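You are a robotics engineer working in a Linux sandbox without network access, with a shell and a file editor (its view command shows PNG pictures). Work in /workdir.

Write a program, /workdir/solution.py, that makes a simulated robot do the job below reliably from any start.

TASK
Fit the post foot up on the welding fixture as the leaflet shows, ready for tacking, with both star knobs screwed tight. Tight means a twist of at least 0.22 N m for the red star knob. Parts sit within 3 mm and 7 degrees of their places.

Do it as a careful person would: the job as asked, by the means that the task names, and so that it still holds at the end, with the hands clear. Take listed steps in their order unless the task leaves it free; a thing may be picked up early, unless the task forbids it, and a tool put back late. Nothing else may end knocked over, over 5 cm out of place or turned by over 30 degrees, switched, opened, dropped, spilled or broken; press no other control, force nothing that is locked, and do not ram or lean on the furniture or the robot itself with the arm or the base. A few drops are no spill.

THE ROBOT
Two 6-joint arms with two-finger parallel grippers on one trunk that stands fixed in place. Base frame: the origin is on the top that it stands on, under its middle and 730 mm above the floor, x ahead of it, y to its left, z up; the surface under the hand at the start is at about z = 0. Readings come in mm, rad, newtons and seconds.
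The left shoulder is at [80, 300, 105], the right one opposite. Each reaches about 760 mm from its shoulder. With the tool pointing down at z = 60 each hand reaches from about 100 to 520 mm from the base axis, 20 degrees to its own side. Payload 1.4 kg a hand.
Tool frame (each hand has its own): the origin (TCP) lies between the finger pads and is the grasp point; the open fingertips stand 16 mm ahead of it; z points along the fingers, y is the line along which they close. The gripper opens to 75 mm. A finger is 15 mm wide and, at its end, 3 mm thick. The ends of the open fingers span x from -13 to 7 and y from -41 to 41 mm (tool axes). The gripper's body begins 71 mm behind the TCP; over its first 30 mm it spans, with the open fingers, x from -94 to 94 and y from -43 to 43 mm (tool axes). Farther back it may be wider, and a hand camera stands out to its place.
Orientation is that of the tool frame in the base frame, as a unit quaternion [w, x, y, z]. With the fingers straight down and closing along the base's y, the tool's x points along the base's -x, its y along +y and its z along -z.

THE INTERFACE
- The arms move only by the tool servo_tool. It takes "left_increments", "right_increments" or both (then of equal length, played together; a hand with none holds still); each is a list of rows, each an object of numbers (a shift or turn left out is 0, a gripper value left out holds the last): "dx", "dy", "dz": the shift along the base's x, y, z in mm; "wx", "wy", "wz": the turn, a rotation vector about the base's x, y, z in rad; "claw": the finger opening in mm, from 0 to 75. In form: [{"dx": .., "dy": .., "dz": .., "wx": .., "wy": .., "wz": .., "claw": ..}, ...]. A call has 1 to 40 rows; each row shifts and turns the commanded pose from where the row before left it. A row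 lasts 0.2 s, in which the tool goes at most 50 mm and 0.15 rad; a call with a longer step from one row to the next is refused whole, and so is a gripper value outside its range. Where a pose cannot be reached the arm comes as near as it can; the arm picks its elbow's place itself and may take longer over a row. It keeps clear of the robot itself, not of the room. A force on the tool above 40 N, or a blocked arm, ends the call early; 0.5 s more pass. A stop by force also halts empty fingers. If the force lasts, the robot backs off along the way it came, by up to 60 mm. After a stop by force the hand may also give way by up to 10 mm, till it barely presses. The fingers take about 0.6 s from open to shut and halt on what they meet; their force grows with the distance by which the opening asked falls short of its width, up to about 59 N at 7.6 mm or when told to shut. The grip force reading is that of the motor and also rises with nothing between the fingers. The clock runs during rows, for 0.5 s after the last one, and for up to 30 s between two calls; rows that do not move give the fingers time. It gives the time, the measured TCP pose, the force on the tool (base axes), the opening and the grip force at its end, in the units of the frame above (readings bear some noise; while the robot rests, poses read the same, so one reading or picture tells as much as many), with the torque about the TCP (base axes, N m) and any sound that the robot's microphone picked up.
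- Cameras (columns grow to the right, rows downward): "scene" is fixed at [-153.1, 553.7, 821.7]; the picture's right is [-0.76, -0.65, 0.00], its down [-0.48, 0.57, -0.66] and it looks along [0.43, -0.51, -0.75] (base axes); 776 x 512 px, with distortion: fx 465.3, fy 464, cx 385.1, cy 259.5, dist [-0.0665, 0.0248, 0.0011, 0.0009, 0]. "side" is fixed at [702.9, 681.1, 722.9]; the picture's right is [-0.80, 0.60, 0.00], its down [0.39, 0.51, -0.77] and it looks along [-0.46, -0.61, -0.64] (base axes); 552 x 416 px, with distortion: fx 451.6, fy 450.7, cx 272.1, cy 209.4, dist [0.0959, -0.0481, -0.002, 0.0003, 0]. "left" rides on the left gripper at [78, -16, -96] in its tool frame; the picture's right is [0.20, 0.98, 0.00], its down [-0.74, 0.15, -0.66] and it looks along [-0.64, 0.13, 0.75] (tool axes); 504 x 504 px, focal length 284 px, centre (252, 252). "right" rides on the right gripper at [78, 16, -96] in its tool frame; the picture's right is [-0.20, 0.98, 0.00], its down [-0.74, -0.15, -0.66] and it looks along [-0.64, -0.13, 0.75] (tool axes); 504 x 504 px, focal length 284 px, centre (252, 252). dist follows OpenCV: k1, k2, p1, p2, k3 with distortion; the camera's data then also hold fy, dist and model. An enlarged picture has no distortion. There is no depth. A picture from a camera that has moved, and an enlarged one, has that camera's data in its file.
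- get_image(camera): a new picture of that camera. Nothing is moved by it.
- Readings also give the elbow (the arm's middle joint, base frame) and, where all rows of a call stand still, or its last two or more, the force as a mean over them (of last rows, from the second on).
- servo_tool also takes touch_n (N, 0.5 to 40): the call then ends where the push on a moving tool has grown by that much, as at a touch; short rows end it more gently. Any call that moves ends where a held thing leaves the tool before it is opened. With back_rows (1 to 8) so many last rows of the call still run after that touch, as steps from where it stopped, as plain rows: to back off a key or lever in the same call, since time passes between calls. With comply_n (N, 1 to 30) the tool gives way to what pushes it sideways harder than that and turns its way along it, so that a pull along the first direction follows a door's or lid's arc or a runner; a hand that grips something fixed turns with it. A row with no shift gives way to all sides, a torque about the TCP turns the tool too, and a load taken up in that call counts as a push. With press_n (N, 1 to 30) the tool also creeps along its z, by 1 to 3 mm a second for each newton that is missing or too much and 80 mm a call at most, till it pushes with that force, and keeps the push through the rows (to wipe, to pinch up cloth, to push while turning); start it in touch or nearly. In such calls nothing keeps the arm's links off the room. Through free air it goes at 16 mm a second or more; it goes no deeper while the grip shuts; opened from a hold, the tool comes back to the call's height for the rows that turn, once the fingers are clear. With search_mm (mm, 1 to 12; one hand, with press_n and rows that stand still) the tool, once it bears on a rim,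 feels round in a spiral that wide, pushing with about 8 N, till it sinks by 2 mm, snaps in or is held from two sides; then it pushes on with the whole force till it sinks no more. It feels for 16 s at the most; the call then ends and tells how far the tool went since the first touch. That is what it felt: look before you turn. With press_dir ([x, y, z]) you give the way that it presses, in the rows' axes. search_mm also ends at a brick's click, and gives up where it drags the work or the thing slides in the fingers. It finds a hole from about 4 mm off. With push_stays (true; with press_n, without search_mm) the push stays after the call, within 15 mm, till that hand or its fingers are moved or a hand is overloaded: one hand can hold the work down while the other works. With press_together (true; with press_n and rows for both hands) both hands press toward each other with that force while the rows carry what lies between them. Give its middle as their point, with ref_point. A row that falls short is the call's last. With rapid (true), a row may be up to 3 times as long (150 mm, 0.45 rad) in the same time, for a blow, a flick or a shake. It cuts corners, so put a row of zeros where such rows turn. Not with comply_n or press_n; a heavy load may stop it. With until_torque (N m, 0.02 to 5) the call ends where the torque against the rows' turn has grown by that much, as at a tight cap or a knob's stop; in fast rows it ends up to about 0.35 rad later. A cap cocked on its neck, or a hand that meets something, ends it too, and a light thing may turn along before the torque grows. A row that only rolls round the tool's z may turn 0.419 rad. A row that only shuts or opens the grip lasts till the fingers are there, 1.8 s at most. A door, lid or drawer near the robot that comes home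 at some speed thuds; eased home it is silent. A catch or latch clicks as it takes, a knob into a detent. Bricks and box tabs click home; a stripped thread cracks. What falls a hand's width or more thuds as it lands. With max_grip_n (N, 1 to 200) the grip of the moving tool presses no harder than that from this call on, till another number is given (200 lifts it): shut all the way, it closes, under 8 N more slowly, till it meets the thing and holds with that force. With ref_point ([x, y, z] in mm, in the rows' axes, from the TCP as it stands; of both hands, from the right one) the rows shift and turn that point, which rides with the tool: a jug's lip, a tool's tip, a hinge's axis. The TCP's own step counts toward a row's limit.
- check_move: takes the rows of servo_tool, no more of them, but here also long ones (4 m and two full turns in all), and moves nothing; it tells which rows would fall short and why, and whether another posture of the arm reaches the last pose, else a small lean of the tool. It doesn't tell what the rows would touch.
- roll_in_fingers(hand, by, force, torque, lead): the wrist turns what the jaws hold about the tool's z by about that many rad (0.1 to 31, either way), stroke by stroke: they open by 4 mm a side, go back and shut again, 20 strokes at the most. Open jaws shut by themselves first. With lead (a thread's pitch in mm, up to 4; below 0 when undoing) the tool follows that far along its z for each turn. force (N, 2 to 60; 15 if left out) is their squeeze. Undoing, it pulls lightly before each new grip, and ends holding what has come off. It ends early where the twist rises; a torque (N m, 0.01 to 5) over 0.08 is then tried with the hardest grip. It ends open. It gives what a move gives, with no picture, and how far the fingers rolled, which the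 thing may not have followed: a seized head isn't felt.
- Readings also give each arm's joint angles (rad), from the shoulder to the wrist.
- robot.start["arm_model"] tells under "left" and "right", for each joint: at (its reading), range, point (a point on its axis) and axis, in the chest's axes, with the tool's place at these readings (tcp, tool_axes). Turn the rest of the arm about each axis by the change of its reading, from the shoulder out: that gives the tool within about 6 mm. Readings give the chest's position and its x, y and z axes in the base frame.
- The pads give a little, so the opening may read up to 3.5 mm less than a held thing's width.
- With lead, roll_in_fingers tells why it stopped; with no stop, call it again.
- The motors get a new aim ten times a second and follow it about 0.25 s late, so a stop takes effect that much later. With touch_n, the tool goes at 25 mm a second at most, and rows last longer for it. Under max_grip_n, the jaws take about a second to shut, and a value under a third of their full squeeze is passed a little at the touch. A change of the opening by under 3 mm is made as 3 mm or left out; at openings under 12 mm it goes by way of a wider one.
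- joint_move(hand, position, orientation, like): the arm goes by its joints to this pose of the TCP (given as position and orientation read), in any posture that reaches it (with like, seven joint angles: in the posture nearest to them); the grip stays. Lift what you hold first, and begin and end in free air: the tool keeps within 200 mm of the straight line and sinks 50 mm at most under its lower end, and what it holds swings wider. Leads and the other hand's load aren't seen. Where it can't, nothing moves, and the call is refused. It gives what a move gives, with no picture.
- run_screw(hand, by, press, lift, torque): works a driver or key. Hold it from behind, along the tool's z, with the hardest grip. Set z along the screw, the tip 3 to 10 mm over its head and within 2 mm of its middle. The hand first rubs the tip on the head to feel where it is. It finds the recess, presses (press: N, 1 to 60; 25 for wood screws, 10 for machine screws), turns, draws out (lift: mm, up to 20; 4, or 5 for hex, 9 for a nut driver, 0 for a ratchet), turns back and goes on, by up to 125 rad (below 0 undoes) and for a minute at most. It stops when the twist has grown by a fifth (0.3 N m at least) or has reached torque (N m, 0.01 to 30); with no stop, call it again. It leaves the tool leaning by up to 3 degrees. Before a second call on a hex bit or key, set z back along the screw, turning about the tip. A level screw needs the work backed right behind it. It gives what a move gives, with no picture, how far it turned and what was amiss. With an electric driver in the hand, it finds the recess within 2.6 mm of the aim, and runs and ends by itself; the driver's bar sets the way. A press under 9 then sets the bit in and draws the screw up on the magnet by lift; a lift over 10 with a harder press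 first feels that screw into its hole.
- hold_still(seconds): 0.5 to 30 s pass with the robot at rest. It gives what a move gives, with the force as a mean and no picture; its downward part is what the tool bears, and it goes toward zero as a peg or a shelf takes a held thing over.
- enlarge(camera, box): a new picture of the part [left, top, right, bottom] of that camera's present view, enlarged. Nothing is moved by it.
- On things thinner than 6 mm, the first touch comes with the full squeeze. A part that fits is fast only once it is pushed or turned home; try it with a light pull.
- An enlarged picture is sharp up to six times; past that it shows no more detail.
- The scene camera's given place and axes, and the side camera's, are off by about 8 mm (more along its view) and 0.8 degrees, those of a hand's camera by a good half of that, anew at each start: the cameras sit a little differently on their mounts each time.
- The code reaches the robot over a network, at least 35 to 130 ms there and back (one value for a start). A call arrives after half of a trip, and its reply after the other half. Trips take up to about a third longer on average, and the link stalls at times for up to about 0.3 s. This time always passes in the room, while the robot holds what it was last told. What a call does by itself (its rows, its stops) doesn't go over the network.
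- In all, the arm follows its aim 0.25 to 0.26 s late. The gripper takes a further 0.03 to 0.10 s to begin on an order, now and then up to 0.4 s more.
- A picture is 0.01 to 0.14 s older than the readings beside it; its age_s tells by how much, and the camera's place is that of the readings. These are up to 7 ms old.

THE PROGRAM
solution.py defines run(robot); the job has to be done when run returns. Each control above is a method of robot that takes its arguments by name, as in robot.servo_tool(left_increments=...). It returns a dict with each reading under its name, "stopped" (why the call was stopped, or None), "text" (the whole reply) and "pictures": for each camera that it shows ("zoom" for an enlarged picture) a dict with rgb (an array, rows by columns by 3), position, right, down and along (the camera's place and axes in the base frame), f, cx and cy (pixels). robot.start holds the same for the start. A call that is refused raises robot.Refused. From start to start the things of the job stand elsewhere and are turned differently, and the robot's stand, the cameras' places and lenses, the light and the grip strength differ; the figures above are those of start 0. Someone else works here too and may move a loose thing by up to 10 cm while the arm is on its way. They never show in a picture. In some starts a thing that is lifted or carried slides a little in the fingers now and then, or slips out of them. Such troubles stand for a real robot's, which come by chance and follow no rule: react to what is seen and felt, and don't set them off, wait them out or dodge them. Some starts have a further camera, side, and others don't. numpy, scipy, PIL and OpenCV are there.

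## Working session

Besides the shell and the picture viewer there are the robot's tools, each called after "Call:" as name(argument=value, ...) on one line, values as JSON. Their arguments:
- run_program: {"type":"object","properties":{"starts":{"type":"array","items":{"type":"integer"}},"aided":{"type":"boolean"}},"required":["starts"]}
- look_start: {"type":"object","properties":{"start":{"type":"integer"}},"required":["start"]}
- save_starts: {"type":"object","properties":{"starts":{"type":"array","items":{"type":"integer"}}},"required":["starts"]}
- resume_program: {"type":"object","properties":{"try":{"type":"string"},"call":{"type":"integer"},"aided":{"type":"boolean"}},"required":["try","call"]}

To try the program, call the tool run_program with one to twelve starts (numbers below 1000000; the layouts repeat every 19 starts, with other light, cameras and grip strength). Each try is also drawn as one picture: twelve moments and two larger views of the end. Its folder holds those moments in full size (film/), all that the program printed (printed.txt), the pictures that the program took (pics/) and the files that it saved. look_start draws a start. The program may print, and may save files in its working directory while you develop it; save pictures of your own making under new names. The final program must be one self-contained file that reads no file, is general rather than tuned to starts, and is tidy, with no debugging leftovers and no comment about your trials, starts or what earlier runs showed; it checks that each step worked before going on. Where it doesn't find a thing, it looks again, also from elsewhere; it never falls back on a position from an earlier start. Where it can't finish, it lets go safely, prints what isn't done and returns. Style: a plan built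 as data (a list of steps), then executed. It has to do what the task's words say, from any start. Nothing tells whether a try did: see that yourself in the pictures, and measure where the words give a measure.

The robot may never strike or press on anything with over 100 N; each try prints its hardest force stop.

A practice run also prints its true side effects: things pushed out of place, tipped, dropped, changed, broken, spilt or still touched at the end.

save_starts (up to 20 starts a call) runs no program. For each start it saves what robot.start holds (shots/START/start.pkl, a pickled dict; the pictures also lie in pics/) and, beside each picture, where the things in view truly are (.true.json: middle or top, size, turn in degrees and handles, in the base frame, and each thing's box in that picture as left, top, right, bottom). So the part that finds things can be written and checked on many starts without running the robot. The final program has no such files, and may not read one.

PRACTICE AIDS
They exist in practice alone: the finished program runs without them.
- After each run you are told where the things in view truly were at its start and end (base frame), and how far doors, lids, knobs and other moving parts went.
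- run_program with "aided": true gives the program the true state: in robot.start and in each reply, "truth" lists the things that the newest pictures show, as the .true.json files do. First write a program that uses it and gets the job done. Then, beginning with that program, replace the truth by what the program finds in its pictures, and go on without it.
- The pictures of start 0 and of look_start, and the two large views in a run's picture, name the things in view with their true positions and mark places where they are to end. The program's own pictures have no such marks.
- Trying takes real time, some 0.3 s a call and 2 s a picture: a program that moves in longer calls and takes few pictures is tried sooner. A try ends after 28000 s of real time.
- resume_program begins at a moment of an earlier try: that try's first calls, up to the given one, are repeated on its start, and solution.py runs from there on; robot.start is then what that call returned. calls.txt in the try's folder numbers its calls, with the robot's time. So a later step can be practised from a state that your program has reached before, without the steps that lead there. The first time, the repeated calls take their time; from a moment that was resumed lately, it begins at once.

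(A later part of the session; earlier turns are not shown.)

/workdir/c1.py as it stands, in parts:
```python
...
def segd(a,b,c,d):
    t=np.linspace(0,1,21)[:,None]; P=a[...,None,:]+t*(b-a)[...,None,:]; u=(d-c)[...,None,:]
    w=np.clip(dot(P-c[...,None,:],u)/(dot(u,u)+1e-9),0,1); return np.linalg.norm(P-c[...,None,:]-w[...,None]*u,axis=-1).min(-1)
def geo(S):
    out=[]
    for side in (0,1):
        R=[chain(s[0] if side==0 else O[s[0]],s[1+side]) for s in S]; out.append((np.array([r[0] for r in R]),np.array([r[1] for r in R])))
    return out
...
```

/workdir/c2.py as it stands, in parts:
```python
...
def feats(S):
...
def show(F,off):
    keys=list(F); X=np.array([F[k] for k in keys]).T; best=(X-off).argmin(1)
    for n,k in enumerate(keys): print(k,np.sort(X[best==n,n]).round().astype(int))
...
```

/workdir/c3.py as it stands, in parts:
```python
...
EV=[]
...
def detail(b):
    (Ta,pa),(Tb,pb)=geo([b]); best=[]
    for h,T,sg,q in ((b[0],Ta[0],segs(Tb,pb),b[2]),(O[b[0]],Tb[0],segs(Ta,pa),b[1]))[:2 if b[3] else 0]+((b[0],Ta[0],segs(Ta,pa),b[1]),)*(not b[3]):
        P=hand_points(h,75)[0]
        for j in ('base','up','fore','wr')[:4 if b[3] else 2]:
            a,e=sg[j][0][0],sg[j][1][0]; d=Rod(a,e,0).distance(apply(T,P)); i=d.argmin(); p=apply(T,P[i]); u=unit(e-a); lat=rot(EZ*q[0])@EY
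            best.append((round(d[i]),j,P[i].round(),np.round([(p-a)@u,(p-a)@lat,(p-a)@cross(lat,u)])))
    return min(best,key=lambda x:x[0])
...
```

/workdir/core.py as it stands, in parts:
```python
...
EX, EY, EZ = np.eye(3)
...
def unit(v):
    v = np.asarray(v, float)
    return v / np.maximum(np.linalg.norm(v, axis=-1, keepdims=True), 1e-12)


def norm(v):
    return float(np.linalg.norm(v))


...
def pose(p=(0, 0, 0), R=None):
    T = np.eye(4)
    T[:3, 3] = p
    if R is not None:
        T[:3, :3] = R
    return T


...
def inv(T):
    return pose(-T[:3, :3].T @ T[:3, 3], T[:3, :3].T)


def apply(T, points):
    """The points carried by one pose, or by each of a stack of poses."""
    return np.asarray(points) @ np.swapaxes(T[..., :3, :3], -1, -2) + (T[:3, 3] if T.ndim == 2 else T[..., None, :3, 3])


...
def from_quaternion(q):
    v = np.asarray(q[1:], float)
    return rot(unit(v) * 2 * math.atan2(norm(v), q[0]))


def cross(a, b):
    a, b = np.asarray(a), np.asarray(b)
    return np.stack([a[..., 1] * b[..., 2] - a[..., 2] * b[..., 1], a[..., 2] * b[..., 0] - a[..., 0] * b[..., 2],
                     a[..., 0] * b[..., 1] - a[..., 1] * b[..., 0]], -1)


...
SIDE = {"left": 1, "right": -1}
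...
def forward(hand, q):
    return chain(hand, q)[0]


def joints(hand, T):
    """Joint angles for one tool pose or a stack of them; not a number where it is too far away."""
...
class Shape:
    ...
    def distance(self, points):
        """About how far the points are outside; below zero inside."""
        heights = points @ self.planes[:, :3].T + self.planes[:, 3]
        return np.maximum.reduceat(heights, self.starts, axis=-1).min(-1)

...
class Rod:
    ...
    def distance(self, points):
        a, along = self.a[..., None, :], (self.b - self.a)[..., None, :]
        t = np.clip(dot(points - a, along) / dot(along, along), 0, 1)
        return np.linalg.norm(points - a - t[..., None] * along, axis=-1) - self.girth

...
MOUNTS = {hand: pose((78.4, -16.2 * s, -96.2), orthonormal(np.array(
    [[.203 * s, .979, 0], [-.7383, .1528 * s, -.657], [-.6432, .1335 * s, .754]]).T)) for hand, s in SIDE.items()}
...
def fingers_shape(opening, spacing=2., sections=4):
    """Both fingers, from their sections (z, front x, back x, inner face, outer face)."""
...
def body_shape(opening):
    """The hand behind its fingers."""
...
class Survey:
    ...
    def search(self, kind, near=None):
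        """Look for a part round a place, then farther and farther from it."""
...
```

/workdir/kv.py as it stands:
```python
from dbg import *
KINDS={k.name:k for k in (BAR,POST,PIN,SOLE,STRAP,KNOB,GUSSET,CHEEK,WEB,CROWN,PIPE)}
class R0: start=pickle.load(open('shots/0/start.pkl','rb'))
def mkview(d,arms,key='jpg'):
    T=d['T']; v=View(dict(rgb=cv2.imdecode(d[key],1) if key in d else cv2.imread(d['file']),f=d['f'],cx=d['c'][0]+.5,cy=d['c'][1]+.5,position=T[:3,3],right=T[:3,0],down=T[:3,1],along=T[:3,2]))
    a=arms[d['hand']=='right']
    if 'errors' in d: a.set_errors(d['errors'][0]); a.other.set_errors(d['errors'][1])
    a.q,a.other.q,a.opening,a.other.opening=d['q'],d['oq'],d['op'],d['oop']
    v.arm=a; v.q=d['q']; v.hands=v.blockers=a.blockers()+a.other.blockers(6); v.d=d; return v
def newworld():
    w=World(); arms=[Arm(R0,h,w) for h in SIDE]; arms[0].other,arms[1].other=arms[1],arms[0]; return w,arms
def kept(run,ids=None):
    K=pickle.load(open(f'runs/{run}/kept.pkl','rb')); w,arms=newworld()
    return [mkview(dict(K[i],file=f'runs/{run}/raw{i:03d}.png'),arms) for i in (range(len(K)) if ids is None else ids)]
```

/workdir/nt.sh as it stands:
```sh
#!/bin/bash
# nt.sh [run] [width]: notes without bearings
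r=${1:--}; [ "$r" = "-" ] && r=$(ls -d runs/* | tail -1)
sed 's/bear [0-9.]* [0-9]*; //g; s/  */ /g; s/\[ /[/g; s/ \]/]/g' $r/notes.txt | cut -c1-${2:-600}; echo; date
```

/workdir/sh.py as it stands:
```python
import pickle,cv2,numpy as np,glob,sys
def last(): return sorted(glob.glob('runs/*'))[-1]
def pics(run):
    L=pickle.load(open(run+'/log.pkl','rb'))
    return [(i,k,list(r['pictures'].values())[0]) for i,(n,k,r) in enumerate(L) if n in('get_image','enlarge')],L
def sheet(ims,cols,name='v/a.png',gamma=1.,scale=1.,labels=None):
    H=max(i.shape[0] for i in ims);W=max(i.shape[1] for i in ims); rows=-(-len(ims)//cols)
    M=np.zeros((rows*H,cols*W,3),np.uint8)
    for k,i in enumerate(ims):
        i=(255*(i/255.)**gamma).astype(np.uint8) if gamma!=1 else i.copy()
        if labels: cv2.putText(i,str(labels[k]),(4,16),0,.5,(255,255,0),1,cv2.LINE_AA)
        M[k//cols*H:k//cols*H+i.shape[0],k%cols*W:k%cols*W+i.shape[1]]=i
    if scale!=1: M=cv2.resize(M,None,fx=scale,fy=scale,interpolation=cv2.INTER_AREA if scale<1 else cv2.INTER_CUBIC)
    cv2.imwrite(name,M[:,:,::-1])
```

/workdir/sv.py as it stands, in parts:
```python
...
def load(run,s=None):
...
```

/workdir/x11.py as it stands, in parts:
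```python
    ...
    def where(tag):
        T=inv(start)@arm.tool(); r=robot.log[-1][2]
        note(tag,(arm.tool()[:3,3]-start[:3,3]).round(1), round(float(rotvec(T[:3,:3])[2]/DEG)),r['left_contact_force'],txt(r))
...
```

```bash
cd /workdir && cat > c4.py <<'E'
from c3 import *
def parts(h,op=75):
    cam=apply(MOUNTS[h],list(itertools.product((-13,13),(-13,13),(-24,1))))
    return dict(fing=fingers_shape(op,5.).samples[:,:3],body=body_shape(op).samples[:,:3],cam=cam)
def dist(h,name,P,op=75):
    if name=='cam': return (np.linalg.norm(P-apply(MOUNTS[h],(0,0,-12)),axis=-1)-20).min()
    return (fingers_shape(op) if name=='fing' else body_shape(op)).distance(P).min()
def hh(b):
    Ta,Tb=forward(b[0],b[1]),forward(O[b[0]],b[2]); R={}
    for h,T in ((b[0],inv(Tb)@Ta),(O[b[0]],inv(Ta)@Tb)):
        for n,P in parts(h).items():
            for m in ('fing','body','cam'):
                k='-'.join(sorted((n,m))); R[k]=min(R.get(k,999),dist(O[h],m,apply(T,P)))
    return R
if __name__=='__main__':
  for name,S in (('ev',[b for b in EV if b[3]]),('bound',[b for b in B if b[3] and b[5]<1.6]),('free',FREE)):
    F,G=feats(S); H=[hh(b) for b in S]; F.pop('hand-hand'); F.update({k:np.array([h[k] for h in H]) for k in H[0]}); print(name)
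    if name=='free':
        for k,v in F.items(): print(k,np.sort(v)[:14].round().astype(int))
    else: show(F,[44,44,40,40,80]+[{'fing-fing':-20}.get(k,0) for k in H[0]])
E
python3 c4.py
```

```text
ev
hand-base []
hand-up [41 54 80 80 80 80 80]
hand-fore []
hand-wr []
link-link []
fing-fing []
body-fing [34 36]
cam-fing []
body-body []
body-cam []
cam-cam []
bound
hand-base [36 41]
hand-up [32 33 34 34 34 35 35 36 36 37 37 38 38 39 40 40 41 41 42 42 42 43 43 43 44 45 46 47 47 48 49 49 50 50 54 56 57 58 58 58 59 61 66 78 79 99]
hand-fore [ 26  41  49  55  60  60 107]
hand-wr [32 33 34 35 36 36 43 47 48 49 51 59]
link-link [69 72 76]
fing-fing []
body-fing [-31 -30 -25 -20 -14 -14 -13 -13 -12 -12 -12 -11 -11 -11 -11  -9  -8  -8  -6  -6  -5  -4  -1  -1  -1   2   3   5   7   9  14  15  16  16  20  22  23  28  31  32  39  40]
cam-fing [-16   6  11  23]
body-body [-28 -25 -25 -22 -21 -20 -19 -17 -15 -12 -11 -10  -9  -8  -8  -7  -7  -6  -3  -1   2   3   4   6   6  16  18  21  30]
body-cam [-27 -15 -14 -12 -10  -9  -6  -3  -2   3   4  12  20  22  38]
cam-cam [-5]
free
hand-base [47 72 75 79 81 89 89 91 91 93 95 97 99 99]
hand-up [35 37 54 56 57 58 58 58 61 62 62 63 70 70]
hand-fore [40 51 57 60 61 63 65 65 68 72 73 74 74 78]
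hand-wr [43 51 51 52 52 53 53 54 54 54 55 58 59 59]
link-link [114 120 132 138 142 143 145 148 149 154 154 155 156 156]
fing-fing [-7 -7 -7 -6 -5 -5 -5 -5 -5 -5 -5 -4 -4 -4]
body-fing [-20 -20 -16 -14 -13 -12 -12 -12 -12 -12 -12 -11 -11 -11]
cam-fing [-19 -11  -9  -8  -4  -3  -3   0   0   1   3   3   3   4]
body-body [-24 -16 -12 -12 -11 -11 -11  -9  -9  -9  -8  -8  -8  -7]
body-cam [-16 -14 -14 -11 -11 -11 -11 -10  -9  -9  -8  -8  -6  -5]
cam-cam [-13 -12  -2  12  15  21  25  25  29  30  42  43  43  43]
```

```bash
cd /workdir && cat > c5.py <<'E'
from c1 import *
S=[];Y=[]
for mode,h,QA,QB,t in D:
    if mode not in('foot','mid'): continue
    m=re.search(r'row (\d+): ([^;]*); short by ([\d.]+) mm and ([\d.]+)',t)
    if not m:
        for i in (39,35,30,25): S.append((h,QA[i],QB[i])); Y.append(-1)
        continue
    k=int(m.group(1))-1
    if k<7 or 'other' not in m.group(2): continue
    S.append((h,QA[k],QB[k])); Y.append(float(m.group(3)))
    for i in (k-1,k-2): S.append((h,QA[i],QB[i])); Y.append(-1)
Y=np.array(Y); G=geo(S); sg=[np.array([SIDE[s[0]] for s in S]),-np.array([SIDE[s[0]] for s in S])]
def caps(x,T,p,sg):
    tp=lambda v: (T[:,:3,:3]@np.array(v,float)[...,None])[...,0]+T[:,:3,3]
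    z=0*sg
    return [(p[:,0],p[:,0]+[0,0,105],x[0]),(p[:,1],p[:,2],x[1]),(p[:,2]+x[20]*cross(unit(p[:,3]-p[:,2]),unit(cross(EZ,p[:,1]-p[:,0]))),p[:,3],x[2]),(p[:,3],p[:,4],x[3]),
      (tp((x[4],0,x[5])),tp((x[6],0,x[7])),x[8]),(tp((x[9],0,x[10])),tp((x[11],0,x[12])),x[13]),(tp((x[14],0,x[15])),tp((x[16],0,x[17])),x[18])]
def pen(x):
    A,Bb=caps(x,*G[0],sg[0]),caps(x,*G[1],sg[1]); X=np.array([a[2]+b[2]-segd(a[0],a[1],b[0],b[1]) for i,a in enumerate(A) for j,b in enumerate(Bb) if max(i,j)>2])
    return X.max(0)
def res(x):
    p=pen(x); return np.r_[np.where(Y<0,np.maximum(p-4,0),np.minimum(p-3,0)+.3*(p-Y)),.03*(x-x0)]
x0=np.array([45,40,40,40,-44,-166,-44,-70,40,-30,-60,0,0,15,78,-96,0,-100,20,0,0.])
r=least_squares(res,x0,loss='soft_l1',f_scale=4,max_nfev=25,diff_step=None); print(r.x.round(),r.cost); p=pen(r.x)
print(np.sort(p[Y>0]).round()); print(np.sort(p[Y<0])[-40:].round())
E
time python3 c5.py
```

```text
[  77.   55.    7.   67. -118. -133.  -71.  -47.   10.    7.   -5.    7.   -5.   15.   93.  -80.  -36.  -97.    5.    0.   -1.] 7986.1461948450215
[-53. -45. -44. -41. -41. -39. -36. -34. -32. -30. -27. -26. -25. -23. -22. -21. -21. -17. -17. -15. -15. -14. -13. -12. -12. -11. -11. -11. -10. -10.  -9.  -9.  -8.  -7.  -7.  -7.  -7.  -5.  -4.
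  -3.  -3.  -3.  -2.  -2.  -2.  -2.  -2.  -1.  -1.  -0.  -0.   1.   1.   2.   2.   3.   3.   3.   3.   3.   3.   3.   3.   3.   3.   3.   4.   4.   4.   4.   4.   4.   4.   5.   5.   5.   6.   6.
   6.   6.   6.   6.   7.   7.   7.   7.   8.   8.   8.   9.   9.   9.   9.   9.  10.  10.  10.  11.  11.  11.  11.  12.  12.  12.  12.  12.  13.  13.  13.  13.  13.  14.  14.  14.  14.  15.  16.
  16.  16.  16.  17.  17.  18.  18.  18.  18.  18.  19.  19.  19.  19.  20.  20.  21.  22.  22.  23.  24.  25.  26.  26.  27.  27.  27.  28.  28.  30.  30.  31.  31.  31.  35.  35.  42.  43.  43.
  44.  46.  61.  66.  76.]
[11. 12. 13. 13. 13. 13. 13. 13. 13. 14. 15. 15. 15. 15. 16. 16. 16. 17. 17. 17. 18. 18. 20. 20. 21. 21. 21. 22. 25. 25. 26. 26. 29. 29. 36. 39. 39. 50. 56. 58.]
real	0m46.457s
user	0m39.077s
sys	0m9.372s
```

```bash
cd /workdir && cat > c6.py <<'E'
from c4 import *
home={h:D[i][3][0]*0+D[i][2][0] for i,h in ((0,'left'),(1,'right'))}
for name,S in (('bound',[b for b in B if b[3] and b[5]<1.6]),('free',FREE)):
    S=[(b[0],b[1],home[O[b[0]]])+tuple(b[3:]) for b in S]
    F,G=feats(S); H=[hh(b) for b in S]; F.pop('hand-hand'); F.update({k:np.array([h[k] for h in H]) for k in H[0]}); print(name)
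    if name=='free':
        for k,v in F.items(): print(k,np.sort(v)[:14].round().astype(int))
    else: show(F,[44,44,40,40,80]+[{'fing-fing':-20}.get(k,0) for k in H[0]])
E
python3 c6.py
```

```text
bound
hand-base [36 41 49 86]
hand-up [ 21  32  35  39  39  39  40  41  41  41  43  43  43  43  44  45  45  46  47  47  47  48  49  50  50  51  51  51  53  54  56  59  59  61  83  83 131]
hand-fore [34 37 58 59 72 91]
hand-wr []
link-link [70]
fing-fing [ 94 212]
body-fing [-31 -21 -15 -11 -11  -7  -6  -6  -1   1   1  11  16  21  26  27  27  33  36  37  58  58  59  65  67  67  68  69  72  83  87  89  95  98  98 102 105 111 114 118 123 127 129 136 137 144 145 151 159
 160 160 161 164 169 176 182 182 186 190 190 192 192 208 210 214 218 218 219 222 231 240 241 242 245 247 261 269 344]
cam-fing [-17  -7  55 123 154 194 201 265 307]
body-body [-31 -12 -10  -9   7  12  28  30  34  36  90 118 121 158 167 168]
body-cam [-18  -7   0  25  36  39 227 229]
cam-cam []
free
hand-base [47 72 75 79 81 89 89 91 91 93 95 97 99 99]
hand-up [41 41 48 51 54 57 58 61 61 62 62 66 72 77]
hand-fore [ 38  54  61  70  71  74  83  85  89  89  97  98  99 104]
hand-wr [ 16  39  47  52  67  76  82  84  87 101 103 107 109 114]
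link-link [116 139 156 161 168 181 183 187 189 190 190 190 191 191]
fing-fing [-5 -4 -1  0  6  9 12 12 14 16 18 19 20 21]
body-fing [-30  -6  -5  -4   4   5   6   6   6   8  10  11  11  11]
cam-fing [-5 -5 -2 -2  1  4 14 14 16 21 21 27 32 36]
body-body [-4 -4  2  5  8  9 11 23 24 27 27 28 29 31]
body-cam [-7 -6  9 10 13 19 20 22 23 24 25 33 34 35]
cam-cam [23 33 36 50 56 57 67 72 77 79 79 83 87 91]
```

```bash
cd /workdir && cat > nb.py <<'E'
import re,sys
# brief notes: per move only dips count and odd values
for run in sys.argv[1:]:
    print('==',run); out=''
    for l in open(f'runs/{run}/notes.txt').read().split('\n')[1:]:
        if l.startswith('@'): out+='\n'+' '.join(l.split()[:1]+l.split()[4:5]).strip(';')+': '; continue
        if l.startswith(('TROUBLE','FAILED')): out+='!!'+l.split(';')[0][8:].replace('the ','')+' '+' '.join(re.findall(r'found [^;]*',l))+' | '; continue
        w=l.split(';')[0].split()
        if not w or w[0] not in('pick','seat','park','hand_over'): continue
        s=f'{w[0]} {w[-2][0]}{w[-1]}'
        for key in ('seen','load','other','sits'):
            v=re.findall(key+r' ([\d.]+)',l)
            if v: s+=f' {key[:2]}'+'/'.join(x[1:] for x in v)
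        if 'dip' in l: s+=f' d{l.count("dip ")}'
        if 'STOP' in l and 'sweep' not in l: s+=' STOP'
        if 'sweep' in l: s+=' tw '+' '.join(re.findall(r'\d+:[-\d.]+',l)[-1:])
        out+=s+' | '
    print(out.strip())
E
python3 nb.py 034_start7 034_start8 034_start9 034_start4 034_start3 034_start2 034_start15
```

```text
== 034_start7
@0 485: pick l1.4 se.57 | seat l0.2 lo.44 si.66 d3 | 
@1 539: pick l1.4 se.52 | seat l0.2 lo.42/.51 si.65 d12 | 
@2 612: pick l1.9 se.63 | seat l0.2 lo.48 si.65 d3 | 
@3 651: pick r1.4 se.7 | seat r0.2 lo.42 si.64 d2 | 
@4 689: pick l2.0 se.67 | seat l0.2 lo.74 si.68 d2 | 
@5 732: pick l2.3 se.66 | seat l0.6 lo.74 si.69 d2 | 
@6 770: pick r1.4 se.74 | seat r0.3 lo.73 si.72 d1 | 
@7 812: pick l1.8 se.07 | !!clamp strap is not where it was found clamp strap [482. 379.   6.] 1.0 | pick l1.7 se.92 | !!clamp strap is not in left hand found clamp strap [480. 379.   6.] 1.0 | pick l2.0 se.92 | seat l0.2 lo.74 si.75 d2 | 
@8 933: pick l7.9 se.91 | park l6.3 lo.82 si.9 | pick l1.9 se.89 | seat l0.3 lo.79 si.78 d1 | 
@9 1016: pick l1.5 se.63 | seat l0.2 lo.71 si.71 d1 tw 2214:0.47 | 
@10 1199: pick r2.8 se.77 | seat r0.3 lo.71 si.85 d1 tw 2157:0.59 | 
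@11 1381: pick r1.2 se.79 | seat r0.4 lo.49 si.59 d2 | 
@12 1424: pick r1.2 se.77 | seat r0.4 lo.61 si.54 d5 | 
@13 1472: pick r1.4 se.7 | seat r0.4 lo.59 si.6 d4 | 
@14 1510: pick r1.3 se.76 | seat r0.3 lo.69/.68 si.65 d13 | 
@15 1580: pick r1.8 se.69 | seat r0.7 lo.65 si.53 d1 | 
@16 1616: pick r1.8 se.76 | seat r0.8 lo.64 si.65 d1 | 
@17 1652: pick r2.3 se.79 | seat r0.8 lo.76 si.78 d1 | 
@18 1687: pick l2.3 se.69 | seat l0.7 lo.73 si.68 d1 | 
@19 1726:
== 034_start8
@0 429: pick l8.7 se.75 | park l6.4 lo.5 si.75 d1 | pick r1.4 se.77 | seat r0.2 lo.56 si.67 d2 | 
@1 528: pick l13.6 se.12 | !!rest bar is not where it was found rest bar [516. 117.   8.] -0.0 | pick l13.6 se.75 | hand_over l11.4 lo.7 ot.68/.69 | seat r0.2 lo.55 si.68 d2 | 
@2 716: pick l1.4 se.8 | seat l0.2 lo.6 si.75 d1 | 
@3 756: pick r1.4 se.69 | seat r0.2 lo.54 si.71 d2 | 
@4 805: pick l2.1 se.77 | seat l0.5 lo.63 si.72 d1 | 
@5 844: pick l3.0 se.76 | seat l0.9 lo.65 si.78 d2 | 
@6 880: pick r1.2 se.78 | seat r0.2 STOP | !!right arm was stopped: stopped in row 6 (right hand): held thing left tool found sole plate [ 416. -322.   18.] 1.0 | pick r1.2 se.8 | seat r0.2 lo.83 si.79 d1 | 
@7 1003: pick l7.7 se.88 | park l6.2 lo.82 si.91 | pick r1.8 se.85 | seat r0.3 lo.86 si.79 d2 | !!clamp strap does not sit in its place  | 
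@8 1093: pick r2.8 se.91 | seat r0.6 lo.84 si.88 d3 | 
@9 1152: pick r2.0 se.73 | seat r0.5 lo.63 d3 STOP | !!right arm was stopped: stopped in row 6 (right hand): force on tool passed its limit at 40 N (readings are from after stop) found star knob [135.  -4.  11.] -1.0 | pick r14.3 se.51 | hand_over r12.5 lo.56 ot.8/.82 | seat l0.3 lo.69 d5 | !!star knob is not in left hand found star knob [304.  22.  77.] 1.0 | pick l2.2 se.8 | seat l0.3 lo.66 si.83 d1 tw 2221:0.52 | 
@10 1601: pick r1.5 se.74 | seat r0.2 lo.7 si.81 d1 tw 2197:0.96 | 
@11 1790: pick r1.0 se.81 | seat r0.2 lo.63 si.72 d8 | 
@12 1846: pick r2.5 se.81 | seat r0.4 lo.79 si.83 d6 | 
@13 1894: pick r1.3 se.77 | seat r0.2 lo.63 si.69 d5 | 
@14 1944: pick r1.3 se.73 | seat r0.2 lo.77 si.67 d3 | 
@15 1991: pick r1.3 se.72 | seat r0.3 lo.63 si.68 d1 | 
@16 2028: pick r1.6 se.76 | seat r0.6 lo.67 si.73 d1 | 
@17 2062: pick r1.7 se.76 | seat r0.6 lo.82 si.78 d2 | 
@18 2111: pick r2.2 se.8 | seat r0.6 lo.76 si.82 d1 | 
@19 2148:
== 034_start9
@0 462: pick l14.0 se.59 | hand_over l11.2 lo.59 ot.8/.84 | seat r0.3 lo.6 si.72 d1 | 
@1 574: pick r1.4 se.71 | seat r0.2 lo.59 si.77 d1 | 
@2 632: pick r1.4 se.82 | seat r0.2 lo.61 si.78 d2 | 
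@3 663: pick r1.4 | !!right arm was stopped: it fell short of its aim found heel post [ 107. -181.   21.] 1.0 | pick r1.4 | !!right arm was stopped: it fell short of its aim found heel post [ 107. -181.   20.] 1.0 | pick r1.8 se.82 | !!right arm was stopped: it fell short of its aim found heel post [ 107. -181.   20.] 1.0 | pick r1.7 | !!right arm was stopped: it fell short of its aim found heel post [ 107. -181.   20.] 1.0 | pick r1.9 se.81 | seat r0.2 lo.7 si.81 d2 | 
@4 945: pick l3.0 se.72 | seat l0.9 lo.57 si.73 d2 | 
@5 997: pick r1.9 se.81 | seat r0.2 lo.8 si.76 d1 | 
@6 1044: pick r1.2 se.84 | seat r0.2 lo.79 si.84 d2 | 
@7 1090: pick l7.7 se.07 | !!clamp strap is not where it was found clamp strap [510. 224.   6.] 1.0 | pick l3.0 se.89 | seat l0.8 lo.78 si.77 d2 | 
@8 1195: pick l8.1 se.94 | park l6.2 lo.86 si.95 | pick r1.7 se.94 | seat r0.2 lo.77 si.89 d2 | 
@9 1282: pick r1.5 se.79 | seat r0.2 lo.76 d5 STOP | !!star knob is not in right hand found star knob [304. -85.  77.] 1.0 | pick r1.5 se.72 | seat r0.2 lo.73 d5 STOP | !!star knob is not in right hand found star knob [306. -84.  77.] 1.0 | pick r2.0 se.73 | seat r0.2 lo.77 si.86 d1 tw 2262:0.55 | 
@10 1705: pick r1.4 se.81 | seat r0.2 lo.72 si.81 d1 tw 2168:0.52 | 
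@11 1869: pick r1.0 se.78 | seat r0.2 lo.85 si.82 d3 | 
@12 1918: pick r1.1 se.75 | seat r0.3 lo.43 si.61 d1 | 
@13 1958: pick r1.1 se.69 | seat r0.2 lo.61 si.63 d1 | 
@14 1995: pick r1.1 se.78 | seat r0.2 lo.62 si.64 d4 | 
@15 2043: pick r1.3 se.84 | seat r0.3 lo.66 si.65 d1 | 
@16 2078: pick r1.3 se.82 | seat r0.3 lo.65 si.74 d1 | 
@17 2114: pick r2.0 se.85 | seat r0.6 lo.77 si.81 d1 | 
@18 2160: pick r2.0 se.8 | seat r0.5 lo.72 si.68 d1 | 
@19 2192:
== 034_start4
@0 456: pick l2.7 se.52 | !!left hand missed rest bar found rest bar [566. 397.   8.] 0.0 | pick l15.2 se.75 | hand_over l12.2 lo.7 ot.83/.83 | seat r1.1 lo.53/.53/.57 si.72 d21 | 
@1 677: pick l9.6 se.55 | seat l4.0 lo.55 si.69 d1 | 
@2 727: pick l1.4 se.77 | seat l0.2 lo.64 si.8 d2 | 
@3 769: pick l1.5 se.79 | !!left arm was stopped: it fell short of its aim found heel post [165. 345.  20.] 1.0 | pick l1.5 se.79 | !!left arm was stopped: it fell short of its aim found heel post [164. 345.  20.] 1.0 | pick l1.8 se.78 | !!left arm was stopped: it fell short of its aim found heel post [164. 345.  20.] 1.0 | pick l1.7 se.79 | !!left arm was stopped: it fell short of its aim found heel post [164. 345.  20.] 1.0 | pick l2.2 se.88 | seat l0.3 lo.64 si.77 d7 | 
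@4 1094: pick l2.0 se.76 | seat l0.2 lo.75 si.72 d2 | 
@5 1151: pick l2.2 se.7 | seat l0.5 lo.64 si.77 d2 | 
@6 1195: pick r1.4 se.69 | seat r0.4 lo.74 si.77 d1 | 
@7 1239: pick l13.5 se.8 | park l7.6 lo.81 si.96 | pick l1.8 se.83 | seat l0.3 lo.88 si.89 d1 | 
@8 1327: pick l1.8 se.9 | !!left arm was stopped: it fell short of its aim found clamp strap [166. 276.   6.] 1.0 | pick l1.8 | !!left arm has no clear path found clamp strap [167. 276.   6.] 1.0 | pick l2.5 | !!left arm has no clear path found clamp strap [166. 276.   6.] 1.0 | pick l2.4 | !!left arm has no clear path found clamp strap [166. 275.   6.] 1.0 | pick l1.9 | !!left arm has no clear path found clamp strap [167. 276.   6.] 1.0 | pick l2.3 se.82 | seat l0.7 lo.8 si.87 d7 | 
@9 1665: pick l1.5 se.71 | seat l0.2 lo.64 si.82 d1 tw 2256:0.49 | 
@10 1852: pick l2.1 se.7 | seat l0.4 lo.76 si.8 d2 tw 2175:0.63 | 
@11 2039: pick r1.6 se.74 | seat r0.6 STOP | !!right arm was stopped: stopped in row 5 (right hand): held thing left tool found gusset plate [ 401. -229.   20.] 0.83 | pick r11.8 se.54 | !!right hand missed gusset plate found gusset plate [ 334. -298.   32.] 0.02 | pick r13.8 se.73 | hand_over r12.1 lo.83 ot.87/.38 | !!left hand missed gusset plate  | hand_over r12.4 lo.79 ot.87/.72 | !!left hand missed gusset plate  | !!there is no room to put gusset plate down  | hand_over r12.7 lo.77 ot.86/.86 | !!left hand missed gusset plate  | !!there is no room to put gusset plate down  | hand_over r12.4 lo.86 ot.9/.7 | !!left hand missed gusset plate  | !!1 left hand missed gusset plate  | 
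@19 2596:
== 034_start3
@0 445: pick l1.3 se.7 | seat l0.2 lo.39/.59 si.72 d12 | 
@1 538: pick l1.4 se.03 | !!rest bar is not where it was found rest bar [358. 312.   4.] 0.08 | pick l14.2 se.68 | hand_over l11.6 lo.64 ot.78/.77 | seat r0.4 lo.53 si.2 d1 | !!rest bar does not sit in its place found rest bar [244. 163.  31.] 0.92 | pick l1.9 se.74 | seat l0.2 lo.59 si.73 d2 | 
@2 838: pick l1.6 se.84 | !!left hand missed heel post found heel post [455. 596.  10.] -0.0 | pick l21.5 se.63 | hand_over l19.0 lo.51 ot.83/.77 | seat r4.9 lo.64 si.71 d1 | 
@3 1005: pick l1.4 se.76 | seat l0.2 lo.58 si.8 d1 | 
@4 1054: pick l2.0 se.72 | seat l0.2 lo.72 si.75 d2 | 
@5 1096: pick l1.9 se.8 | seat l0.2 lo.72 si.28 d6 | !!locating pin does not sit in its place found locating pin [241. 122.  34.] 0.0 | pick r14.6 se.63 | hand_over r12.1 lo.68 ot.82/.8 | seat l0.2 lo.74 si.75 d1 | 
@6 1288: pick l1.3 se.76 | seat l0.2 | !!left arm has no clear path  | seat l0.2 | !!left arm has no clear path  | !!left arm has no clear path  | seat l0.2 | !!left arm has no clear path  | !!left arm has no clear path  | seat l0.2 | !!left arm has no clear path  | !!left arm has no clear path  | seat l0.2 | !!left arm has no clear path  | !! left arm has no clear path  | 
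@19 1328:
== 034_start2
@0 501: pick l2.8 se.68 | seat l1.2 lo.46 si.66 d3 | 
@1 557: pick r1.3 se.6 | seat r0.2 lo.6 si.77 d3 | 
@2 604: pick l1.5 se.8 | seat l0.2 lo.52 si.67 d2 | 
@3 648: pick r1.4 se.7 | seat r0.2 lo.58 si.71 d2 | 
@4 706: pick l2.3 se.76 | seat l0.7 lo.49 si.69 d1 | 
@5 749: pick l4.9 se.84 | !!left arm was stopped: it fell short of its aim found locating pin [191. 239.  24.] 1.0 | pick l4.9 | !!left arm has no clear path found locating pin [191. 239.  24.] 1.0 | pick l5.4 se.73 | seat l2.6 | !!a pose is out of reach  | seat l2.6 | !!a pose is out of reach found locating pin [166. -82.  24.] 1.0 | pick r2.7 se.74 | seat r0.4 lo.55 si.72 d2 | 
@6 982: pick r1.2 se.8 | seat r0.2 lo.78 si.82 d2 | 
@7 1025: pick r1.8 se.94 | seat r0.2 | !!right arm was stopped: it fell short of its aim  | seat r0.2 | !!right arm was stopped: it fell short of its aim  | !!right arm has no clear path  | seat r0.2 | !!right arm was stopped: it fell short of its aim  | !!right arm has no clear path  | seat r0.2 | !!right arm was stopped: it fell short of its aim  | !!right arm has no clear path  | seat r0.2 | !!right arm was stopped: it fell short of its aim  | !! right arm was stopped: it fell short of its aim  | 
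@19 1076:
== 034_start15
@0 529: pick l1.5 se.7 | seat l0.2 lo.46 si.68 d2 | 
@1 580: !!there is no way to move rest bar found rest bar [271. 211.   9.] 1.0 | !!there is no way to move rest bar found rest bar [270. 215.  13.] 1.0 | pick l5.7 se.69 | seat l0.3 lo.46 si.7 d6 | 
@2 724: pick l16.9 se.08 | !!heel post is not where it was found heel post [411. 159.  10.] -0.0 | pick l16.9 se.63 | hand_over l13.7 lo.68 ot.78/.76 | seat r1.1 | !!right arm was stopped: it fell short of its aim  | !!right arm was stopped: it fell short of its aim  | seat r1.1 | !!right arm was stopped: it fell short of its aim  | !!right arm was stopped: it fell short of its aim  | seat r1.1 | !!right arm was stopped: it fell short of its aim  | !!right arm was stopped: it fell short of its aim  | seat r1.1 | !!right arm was stopped: it fell short of its aim  | !! right arm was stopped: it fell short of its aim  | 
@19 860:
```

```bash
cd /workdir && cat > c7.py <<'E'
from c4 import *
for s in (9,4,2):
    L=pickle.load(open(f'runs/034_start{s}/log.pkl','rb')); prev=None
    for i,(n,k,r) in enumerate(L):
        t=r.get('text','')
        if 'out of reach' in t and 'body' in t:
            h='left' if 'left hand out' in t else 'right'; q=[joints(x,pose(r[x+'_position'],from_quaternion(r[x+'_orientation']))) for x in (h,O[h])]
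            b=(h,*q,False,f'{s}:{i}',0); F,G=feats([b])
            print(b[4],len(k[h+'_increments']),re.search(r'row (\d+): [^;]*; ([^)]*)',t).groups(),q[0].round(2),r[h+'_position'],r[h+'_gripper_width'],detail(b),round(G['mast-hand'][0]),round(G['mast-link'][0]))
print()
S=[b for b in B if not b[3] and b[4]=='own' and b[5]<2]
for b in sorted(S,key=lambda b:detail(b)[3][0])[::2]: print(detail(b),round(b[5],1))
E
python3 c7.py
```

```text
9:182 30 ('15', 'short by 5.0 mm and 0.0 rad') [ 1.22 -0.6   2.38  1.12 -0.02  0.12] [99.7, -167.2, 88.4] 29.6 (39, 'up', array([ 106.,    9., -106.]), array([55., 28., 27.])) 52 142
9:183 20 ('5', 'short by 9.0 mm and 0.0 rad') [ 1.22 -0.6   2.38  1.12 -0.02  0.12] [99.6, -167.7, 87.7] 29.6 (38, 'up', array([ 106.,    9., -106.]), array([56., 27., 27.])) 52 141
9:198 40 ('26', 'short by 5.0 mm and 0.0 rad') [ 1.21 -0.59  2.37  1.13 -0.02  0.12] [100.1, -169.1, 87.5] 29.6 (38, 'up', array([ 106.,    9., -106.]), array([57., 27., 27.])) 54 141
9:199 20 ('5', 'short by 12.0 mm and 0.0 rad') [ 1.21 -0.59  2.37  1.13 -0.02  0.11] [101.0, -167.8, 88.0] 29.6 (38, 'up', array([ 106.,    9., -106.]), array([56., 26., 28.])) 54 142
9:217 21 ('3', 'short by 4.0 mm and 0.0 rad') [ 1.19 -0.37  2.38  1.07 -0.04  0.09] [102.2, -164.6, 59.2] 29.6 (38, 'up', array([ 106.,    9., -106.]), array([47., 24., 29.])) 52 109
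9:232 40 ('26', 'short by 5.0 mm and 0.0 rad') [ 1.22 -0.58  2.37  1.12 -0.02  0.11] [100.7, -166.8, 86.5] 29.6 (38, 'up', array([ 106.,    9., -106.]), array([56., 26., 28.])) 53 140
9:233 20 ('5', 'short by 12.0 mm and 0.0 rad') [ 1.22 -0.6   2.37  1.13 -0.02  0.11] [100.0, -168.2, 88.9] 29.6 (38, 'up', array([ 106.,    9., -106.]), array([57., 27., 27.])) 53 143
4:227 21 ('6', 'short by 5.0 mm and 0.0 rad') [ 0.4  -0.62  2.55  1.06 -0.09 -0.41] [165.6, 342.6, 47.0] 29.6 (50, 'up', array([  71.,   -1., -104.]), array([ 17., -41.,  30.])) 198 217
4:247 21 ('9', 'short by 4.0 mm and 0.035 rad') [ 0.41 -0.61  2.55  1.06 -0.08 -0.39] [163.6, 341.2, 44.2] 30.1 (49, 'up', array([  71.,   -1., -104.]), array([ 18., -40.,  28.])) 198 218
4:266 21 ('6', 'short by 4.0 mm and 0.0 rad') [ 0.41 -0.62  2.55  1.06 -0.08 -0.4 ] [164.0, 341.4, 45.1] 30.6 (50, 'up', array([  71.,   -1., -104.]), array([ 18., -41.,  28.])) 198 217
4:286 21 ('9', 'short by 3.0 mm and 0.017 rad') [ 0.4  -0.61  2.55  1.07 -0.08 -0.4 ] [163.4, 339.5, 44.5] 29.6 (50, 'up', array([  71.,   -1., -104.]), array([ 18., -41.,  28.])) 197 219
4:418 20 ('2', 'short by 8.0 mm and 0.017 rad') [-0.35 -0.61  2.53  1.19  0.16  1.22] [168.7, 276.5, 47.8] 31.6 (32, 'up', array([  4., -60., -57.]), array([-17.,   7.,  26.])) 154 225
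2:217 21 ('2', 'short by 7.0 mm and 0.0 rad') [-1.5  -0.36  2.58  1.28 -0.57  1.02] [186.1, 239.9, 78.6] 21.6 (39, 'up', array([-59., -60., -71.]), array([-17.,  15.,  31.])) 84 119

(48, 'up', array([  6., -53., -33.]), array([-25., -16.,  38.])) 1.1
(49, 'up', array([  6.,  45., -11.]), array([-23.,   5.,  43.])) 1.2
(48, 'up', array([  6.,  39., -27.]), array([-21.,  27.,  34.])) 0.8
(40, 'up', array([ 12., -48., -57.]), array([-13., -20.,  32.])) 0.9
(48, 'up', array([  9.,  59., -54.]), array([-12.,  11.,  45.])) 0.8
(48, 'up', array([  7., -57., -43.]), array([-11., -13.,  45.])) 1.1
(43, 'up', array([  9., -59., -54.]), array([ -8., -17.,  39.])) 0.8
(48, 'up', array([  6.,  53., -33.]), array([ -7., -19.,  43.])) 1.0
(45, 'up', array([ 12., -38., -64.]), array([ -5., -32.,  32.])) 1.1
(45, 'up', array([  9.,  59., -54.]), array([-2., 13., 43.])) 0.7
(64, 'up', array([  7.,  57., -43.]), array([  4., -36.,  54.])) 1.0
(38, 'up', array([ 90.,   5., -87.]), array([ 7., 34., 18.])) 1.1
(51, 'up', array([  6.,  55., -38.]), array([ 11., -35.,  37.])) 1.0
(47, 'up', array([  9.,  59., -54.]), array([17., 22., 41.])) 1.3
(35, 'up', array([ 90.,   5., -87.]), array([26., 32., 14.])) 0.9
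(50, 'base', array([ 6., 40., 14.]), array([35., -7., 49.])) 0.4
(40, 'up', array([ 90.,  -5., -87.]), array([ 44., -35.,  19.])) 0.5
(47, 'base', array([  6., -40.,  14.]), array([48., -2., 47.])) 0.4
(38, 'up', array([ 85.,  31., -87.]), array([ 52., -21.,  31.])) 0.8
(36, 'up', array([ 85.,  31., -87.]), array([ 57., -17.,  32.])) 0.5
(29, 'up', array([ 90.,   5., -87.]), array([63., 16., 24.])) 1.1
(35, 'up', array([ 106.,   -9., -106.]), array([ 66., -20.,  29.])) 0.8
(45, 'up', array([ 85.,  31., -87.]), array([ 68., -37.,  27.])) 1.4
(41, 'up', array([ 90.,  -5., -87.]), array([ 71., -39.,  14.])) 1.0
(32, 'up', array([ 106.,   -9., -106.]), array([73., -1., 32.])) 1.3
(29, 'up', array([ 90.,  -5., -87.]), array([ 74., -24.,  16.])) 0.7
(37, 'up', array([ 85., -31., -87.]), array([76., 26., 26.])) 1.0
(29, 'up', array([ 106.,    9., -106.]), array([79., 17., 23.])) 0.9
(33, 'up', array([ 101.,  -34., -106.]), array([ 85., -10.,  31.])) 0.7
(28, 'up', array([ 101.,   34., -106.]), array([ 94., -16.,  23.])) 0.7
(30, 'up', array([ 106.,    9., -106.]), array([96.,  4., 30.])) 0.9
(32, 'up', array([ 106.,    9., -106.]), array([101.,  -7.,  31.])) 1.0
(29, 'up', array([ 101.,  -34., -106.]), array([103.,  -7.,  28.])) 0.9
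(30, 'up', array([ 106.,    9., -106.]), array([108.,   4.,  30.])) 0.9
(28, 'up', array([ 101.,  -34., -106.]), array([111.,  13.,  24.])) 0.5
```

```bash
cd /workdir && ./nt.sh runs/034_start4 420 | sed -n 4,6p; ./nt.sh runs/034_start3 520 | grep -A3 "^@2 "; cat > lg.py <<'E'
import pickle,sys,numpy as np
from core import *
np.set_printoptions(linewidth=200,suppress=True)
L=pickle.load(open(f'runs/{sys.argv[1]}/log.pkl','rb')); h=sys.argv[4]
for i in range(int(sys.argv[2]),int(sys.argv[3])):
    n,k,r=L[i]
    if h+'_position' not in r: print(i,n,k.get('camera')); continue
    rows=k.get(h+'_increments')
    if rows is None: print(i,'(other)'); continue
    R=from_quaternion(r[h+'_orientation'])
    tr=''
    if len(sys.argv)>5: tr=[(t['centre'],t.get('tilt')) for t in r.get('truth',[]) if sys.argv[5] in t['name']]
    print(i,len(rows),np.round([sum(x.get(a,0) for x in rows) for a in('dx','dy','dz')]),[x['claw'] for x in rows if 'claw' in x],r[h+'_position'],R[:,2].round(2),'F',r[h+'_contact_force'],'w',r[h+'_gripper_width'],r['stopped'] or '',[l for l in r['text'].split('\n') if 'sound' in l or 'heard' in l],tr)
E
python3 lg.py 034_start4 108 122 left bar
```

```text
@0 call 107 t 456 cpu 62; 
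pick rest bar left 2.7; seen 0.52 443 [0.8 -0.7 -0.0 -0.0 0.0 0.0]; #6; grip -16.0 [-0.0 1.6 0.3 12.1 0.1 -0.2]; 
TROUBLE the left hand missed the rest bar; patch 368 [567. 388. 9.] bar 0.74; found rest bar [566. 397. 8.] 0.0; 
@2 call 235 t 838 cpu 77; 
pick heel post left 1.6; seen 0.84 508 [-0.5 0.7 2.8 0.2 -0.4 0.0]; #31; grip -20.0 [-2.1 0.2 2.7 -0.3 -0.3 -0.1]; 
TROUBLE the left hand missed the heel post; patch 68 [456. 597. 9.] post 0.76; found heel post [455. 596. 10.] -0.0; 
pick heel post left 21.5; seen 0.63 469 [0.3 1.4 1.9 0.8 -0.2 0.0]; #32; grip -1.4 [-1.5 0.5 -1.4 0.3 -0.3 -0.2]; 
108 40 [  75.  137. -133.] [26.0] [544.4, 390.7, 59.5] [ 0.16  0.02 -0.99] F [1.2, 0.8, 0.5] w 26.0  [] [([551.0, 391.0, 14.0], 0), ([571.0, 318.0, 14.0], 0)]
109 15 [0. 0. 0.] [] [547.6, 391.2, 57.4] [ 0.18  0.02 -0.98] F [1.0, -0.7, 0.4] w 26.0  [] [([551.0, 391.0, 14.0], 0), ([571.0, 318.0, 14.0], 0)]
110 enlarge left
111 20 [  0.   2. -24.] [] [547.9, 393.0, 34.2] [ 0.19  0.02 -0.98] F [-0.7, -0.2, -0.5] w 26.0  [] [([566.0, 392.0, 8.0], 90), ([571.0, 318.0, 14.0], 0)]
112 2 [0 0 0] [0.0] [547.9, 392.8, 34.3] [ 0.19  0.02 -0.98] F [1.8, 0.5, 0.5] w 0.0  [] [([566.0, 392.0, 8.0], 90), ([571.0, 318.0, 14.0], 0)]
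113 2 [0 0 0] [14.0] [547.9, 392.8, 34.3] [ 0.19  0.02 -0.98] F [2.0, 0.9, 0.6] w 14.0  [] [([566.0, 392.0, 8.0], 90), ([571.0, 318.0, 14.0], 0)]
114 8 [ 0.  0. 50.] [] [549.7, 393.2, 76.6] [ 0.19  0.02 -0.98] F [-1.7, -0.1, -1.1] w 14.0  [] [([566.0, 392.0, 8.0], 90), ([571.0, 318.0, 14.0], 0)]
115 40 [-109.  -24.   96.] [75.0] [436.6, 369.6, 183.4] [ 0.22  0.06 -0.97] F [-3.0, -0.1, -1.2] w 74.6  [] [([566.0, 392.0, 8.0], 90), ([571.0, 318.0, 14.0], 0)]
116 10 [-1. -0.  3.] [] [437.0, 370.9, 182.7] [ 0.22  0.06 -0.97] F [-0.4, -0.5, -1.8] w 74.6  [] [([566.0, 392.0, 8.0], 90), ([571.0, 318.0, 14.0], 0)]
117 get_image left
118 24 [-20.  26.  -3.] [75.0] [417.6, 395.7, 177.5] [ 0.22  0.06 -0.97] F [-1.0, -0.4, -0.4] w 74.6  [] [([566.0, 392.0, 8.0], 90), ([571.0, 318.0, 14.0], 0)]
119 get_image left
120 35 [41.  8. 44.] [75.0] [459.2, 403.8, 223.2] [ 0.39 -0.25 -0.89] F [-0.6, 0.5, -0.5] w 74.6  [] [([566.0, 392.0, 8.0], 90), ([571.0, 318.0, 14.0], 0)]
121 get_image left
```

```bash
cd /workdir && python3 lg.py 034_start3 236 242 left post; python3 - <<'E'
from r2 import *
K=pickle.load(open('runs/034_start3/kept.pkl','rb')); print(K[31]['item'][0][1].round(2), K[31]['F'][:3,3], K[31]['errors'][0][:3].round(1), np.degrees(K[31]['errors'][0][3:11]).round(1))
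K=pickle.load(open('runs/034_start4/kept.pkl','rb')); print(K[6]['item'][0][1].round(2), K[6]['F'][:3,3], K[6]['errors'][0][:3].round(1), np.degrees(K[6]['errors'][0][3:11]).round(1))
from sh import sheet
sheet([cv2.imread(f)[:,:,::-1] for f in ('runs/034_start3/fit031.jpg','runs/034_start4/fit006.jpg')],2)
E
```

```text
236 40 [212. 451. -12.] [30.0] [469.5, 595.3, 72.7] [ 0.16 -0.03 -0.99] F [-2.4, -2.3, -1.5] w 29.5  [] [([470.0, 588.0, 21.0], 0), ([412.0, 513.0, 21.0], 0)]
237 9 [0. 0. 6.] [] [467.6, 593.7, 67.0] [ 0.15 -0.04 -0.99] F [1.3, 1.3, 0.3] w 29.5  [] [([470.0, 588.0, 21.0], 0), ([412.0, 513.0, 21.0], 0)]
238 enlarge left
239 20 [ -3.   5. -26.] [] [465.0, 599.7, 47.1] [ 0.18 -0.03 -0.98] F [0.4, 0.1, 0.0] w 29.5  [] [([469.0, 590.0, 10.0], 90), ([412.0, 513.0, 21.0], 0)]
240 16 [-0. -1. -7.] [] [466.1, 598.1, 43.6] [ 0.18 -0.03 -0.98] F [1.3, 1.2, 0.3] w 29.5  [] [([469.0, 590.0, 10.0], 90), ([412.0, 513.0, 21.0], 0)]
241 2 [0 0 0] [0.0] [465.7, 598.5, 43.6] [ 0.18 -0.03 -0.98] F [1.2, -0.6, 0.0] w 0.0  [] [([469.0, 590.0, 10.0], 90), ([412.0, 513.0, 21.0], 0)]
[[  1.    -0.    -0.01 455.76]
 [  0.     1.    -0.   594.72]
 [  0.01   0.     1.    15.82]
 [  0.     0.     0.     1.  ]] [244.73064805 188.39027051  24.        ] [ 2.9  1.4 -6. ] [ 0.2 -0.6  1.   0.   0.5  2.9  0.9 -0.3]
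[[ -0.06  -1.     0.   551.13]
 [  1.    -0.06   0.   396.58]
 [ -0.     0.     1.    13.  ]
 [  0.     0.     0.     1.  ]] [304.73868057  89.16301579  24.        ] [-0.9  3.6 -3.6] [ 0.2 -0.9  0.3  0.4  0.3 -0.9  0.9  1.7]
```

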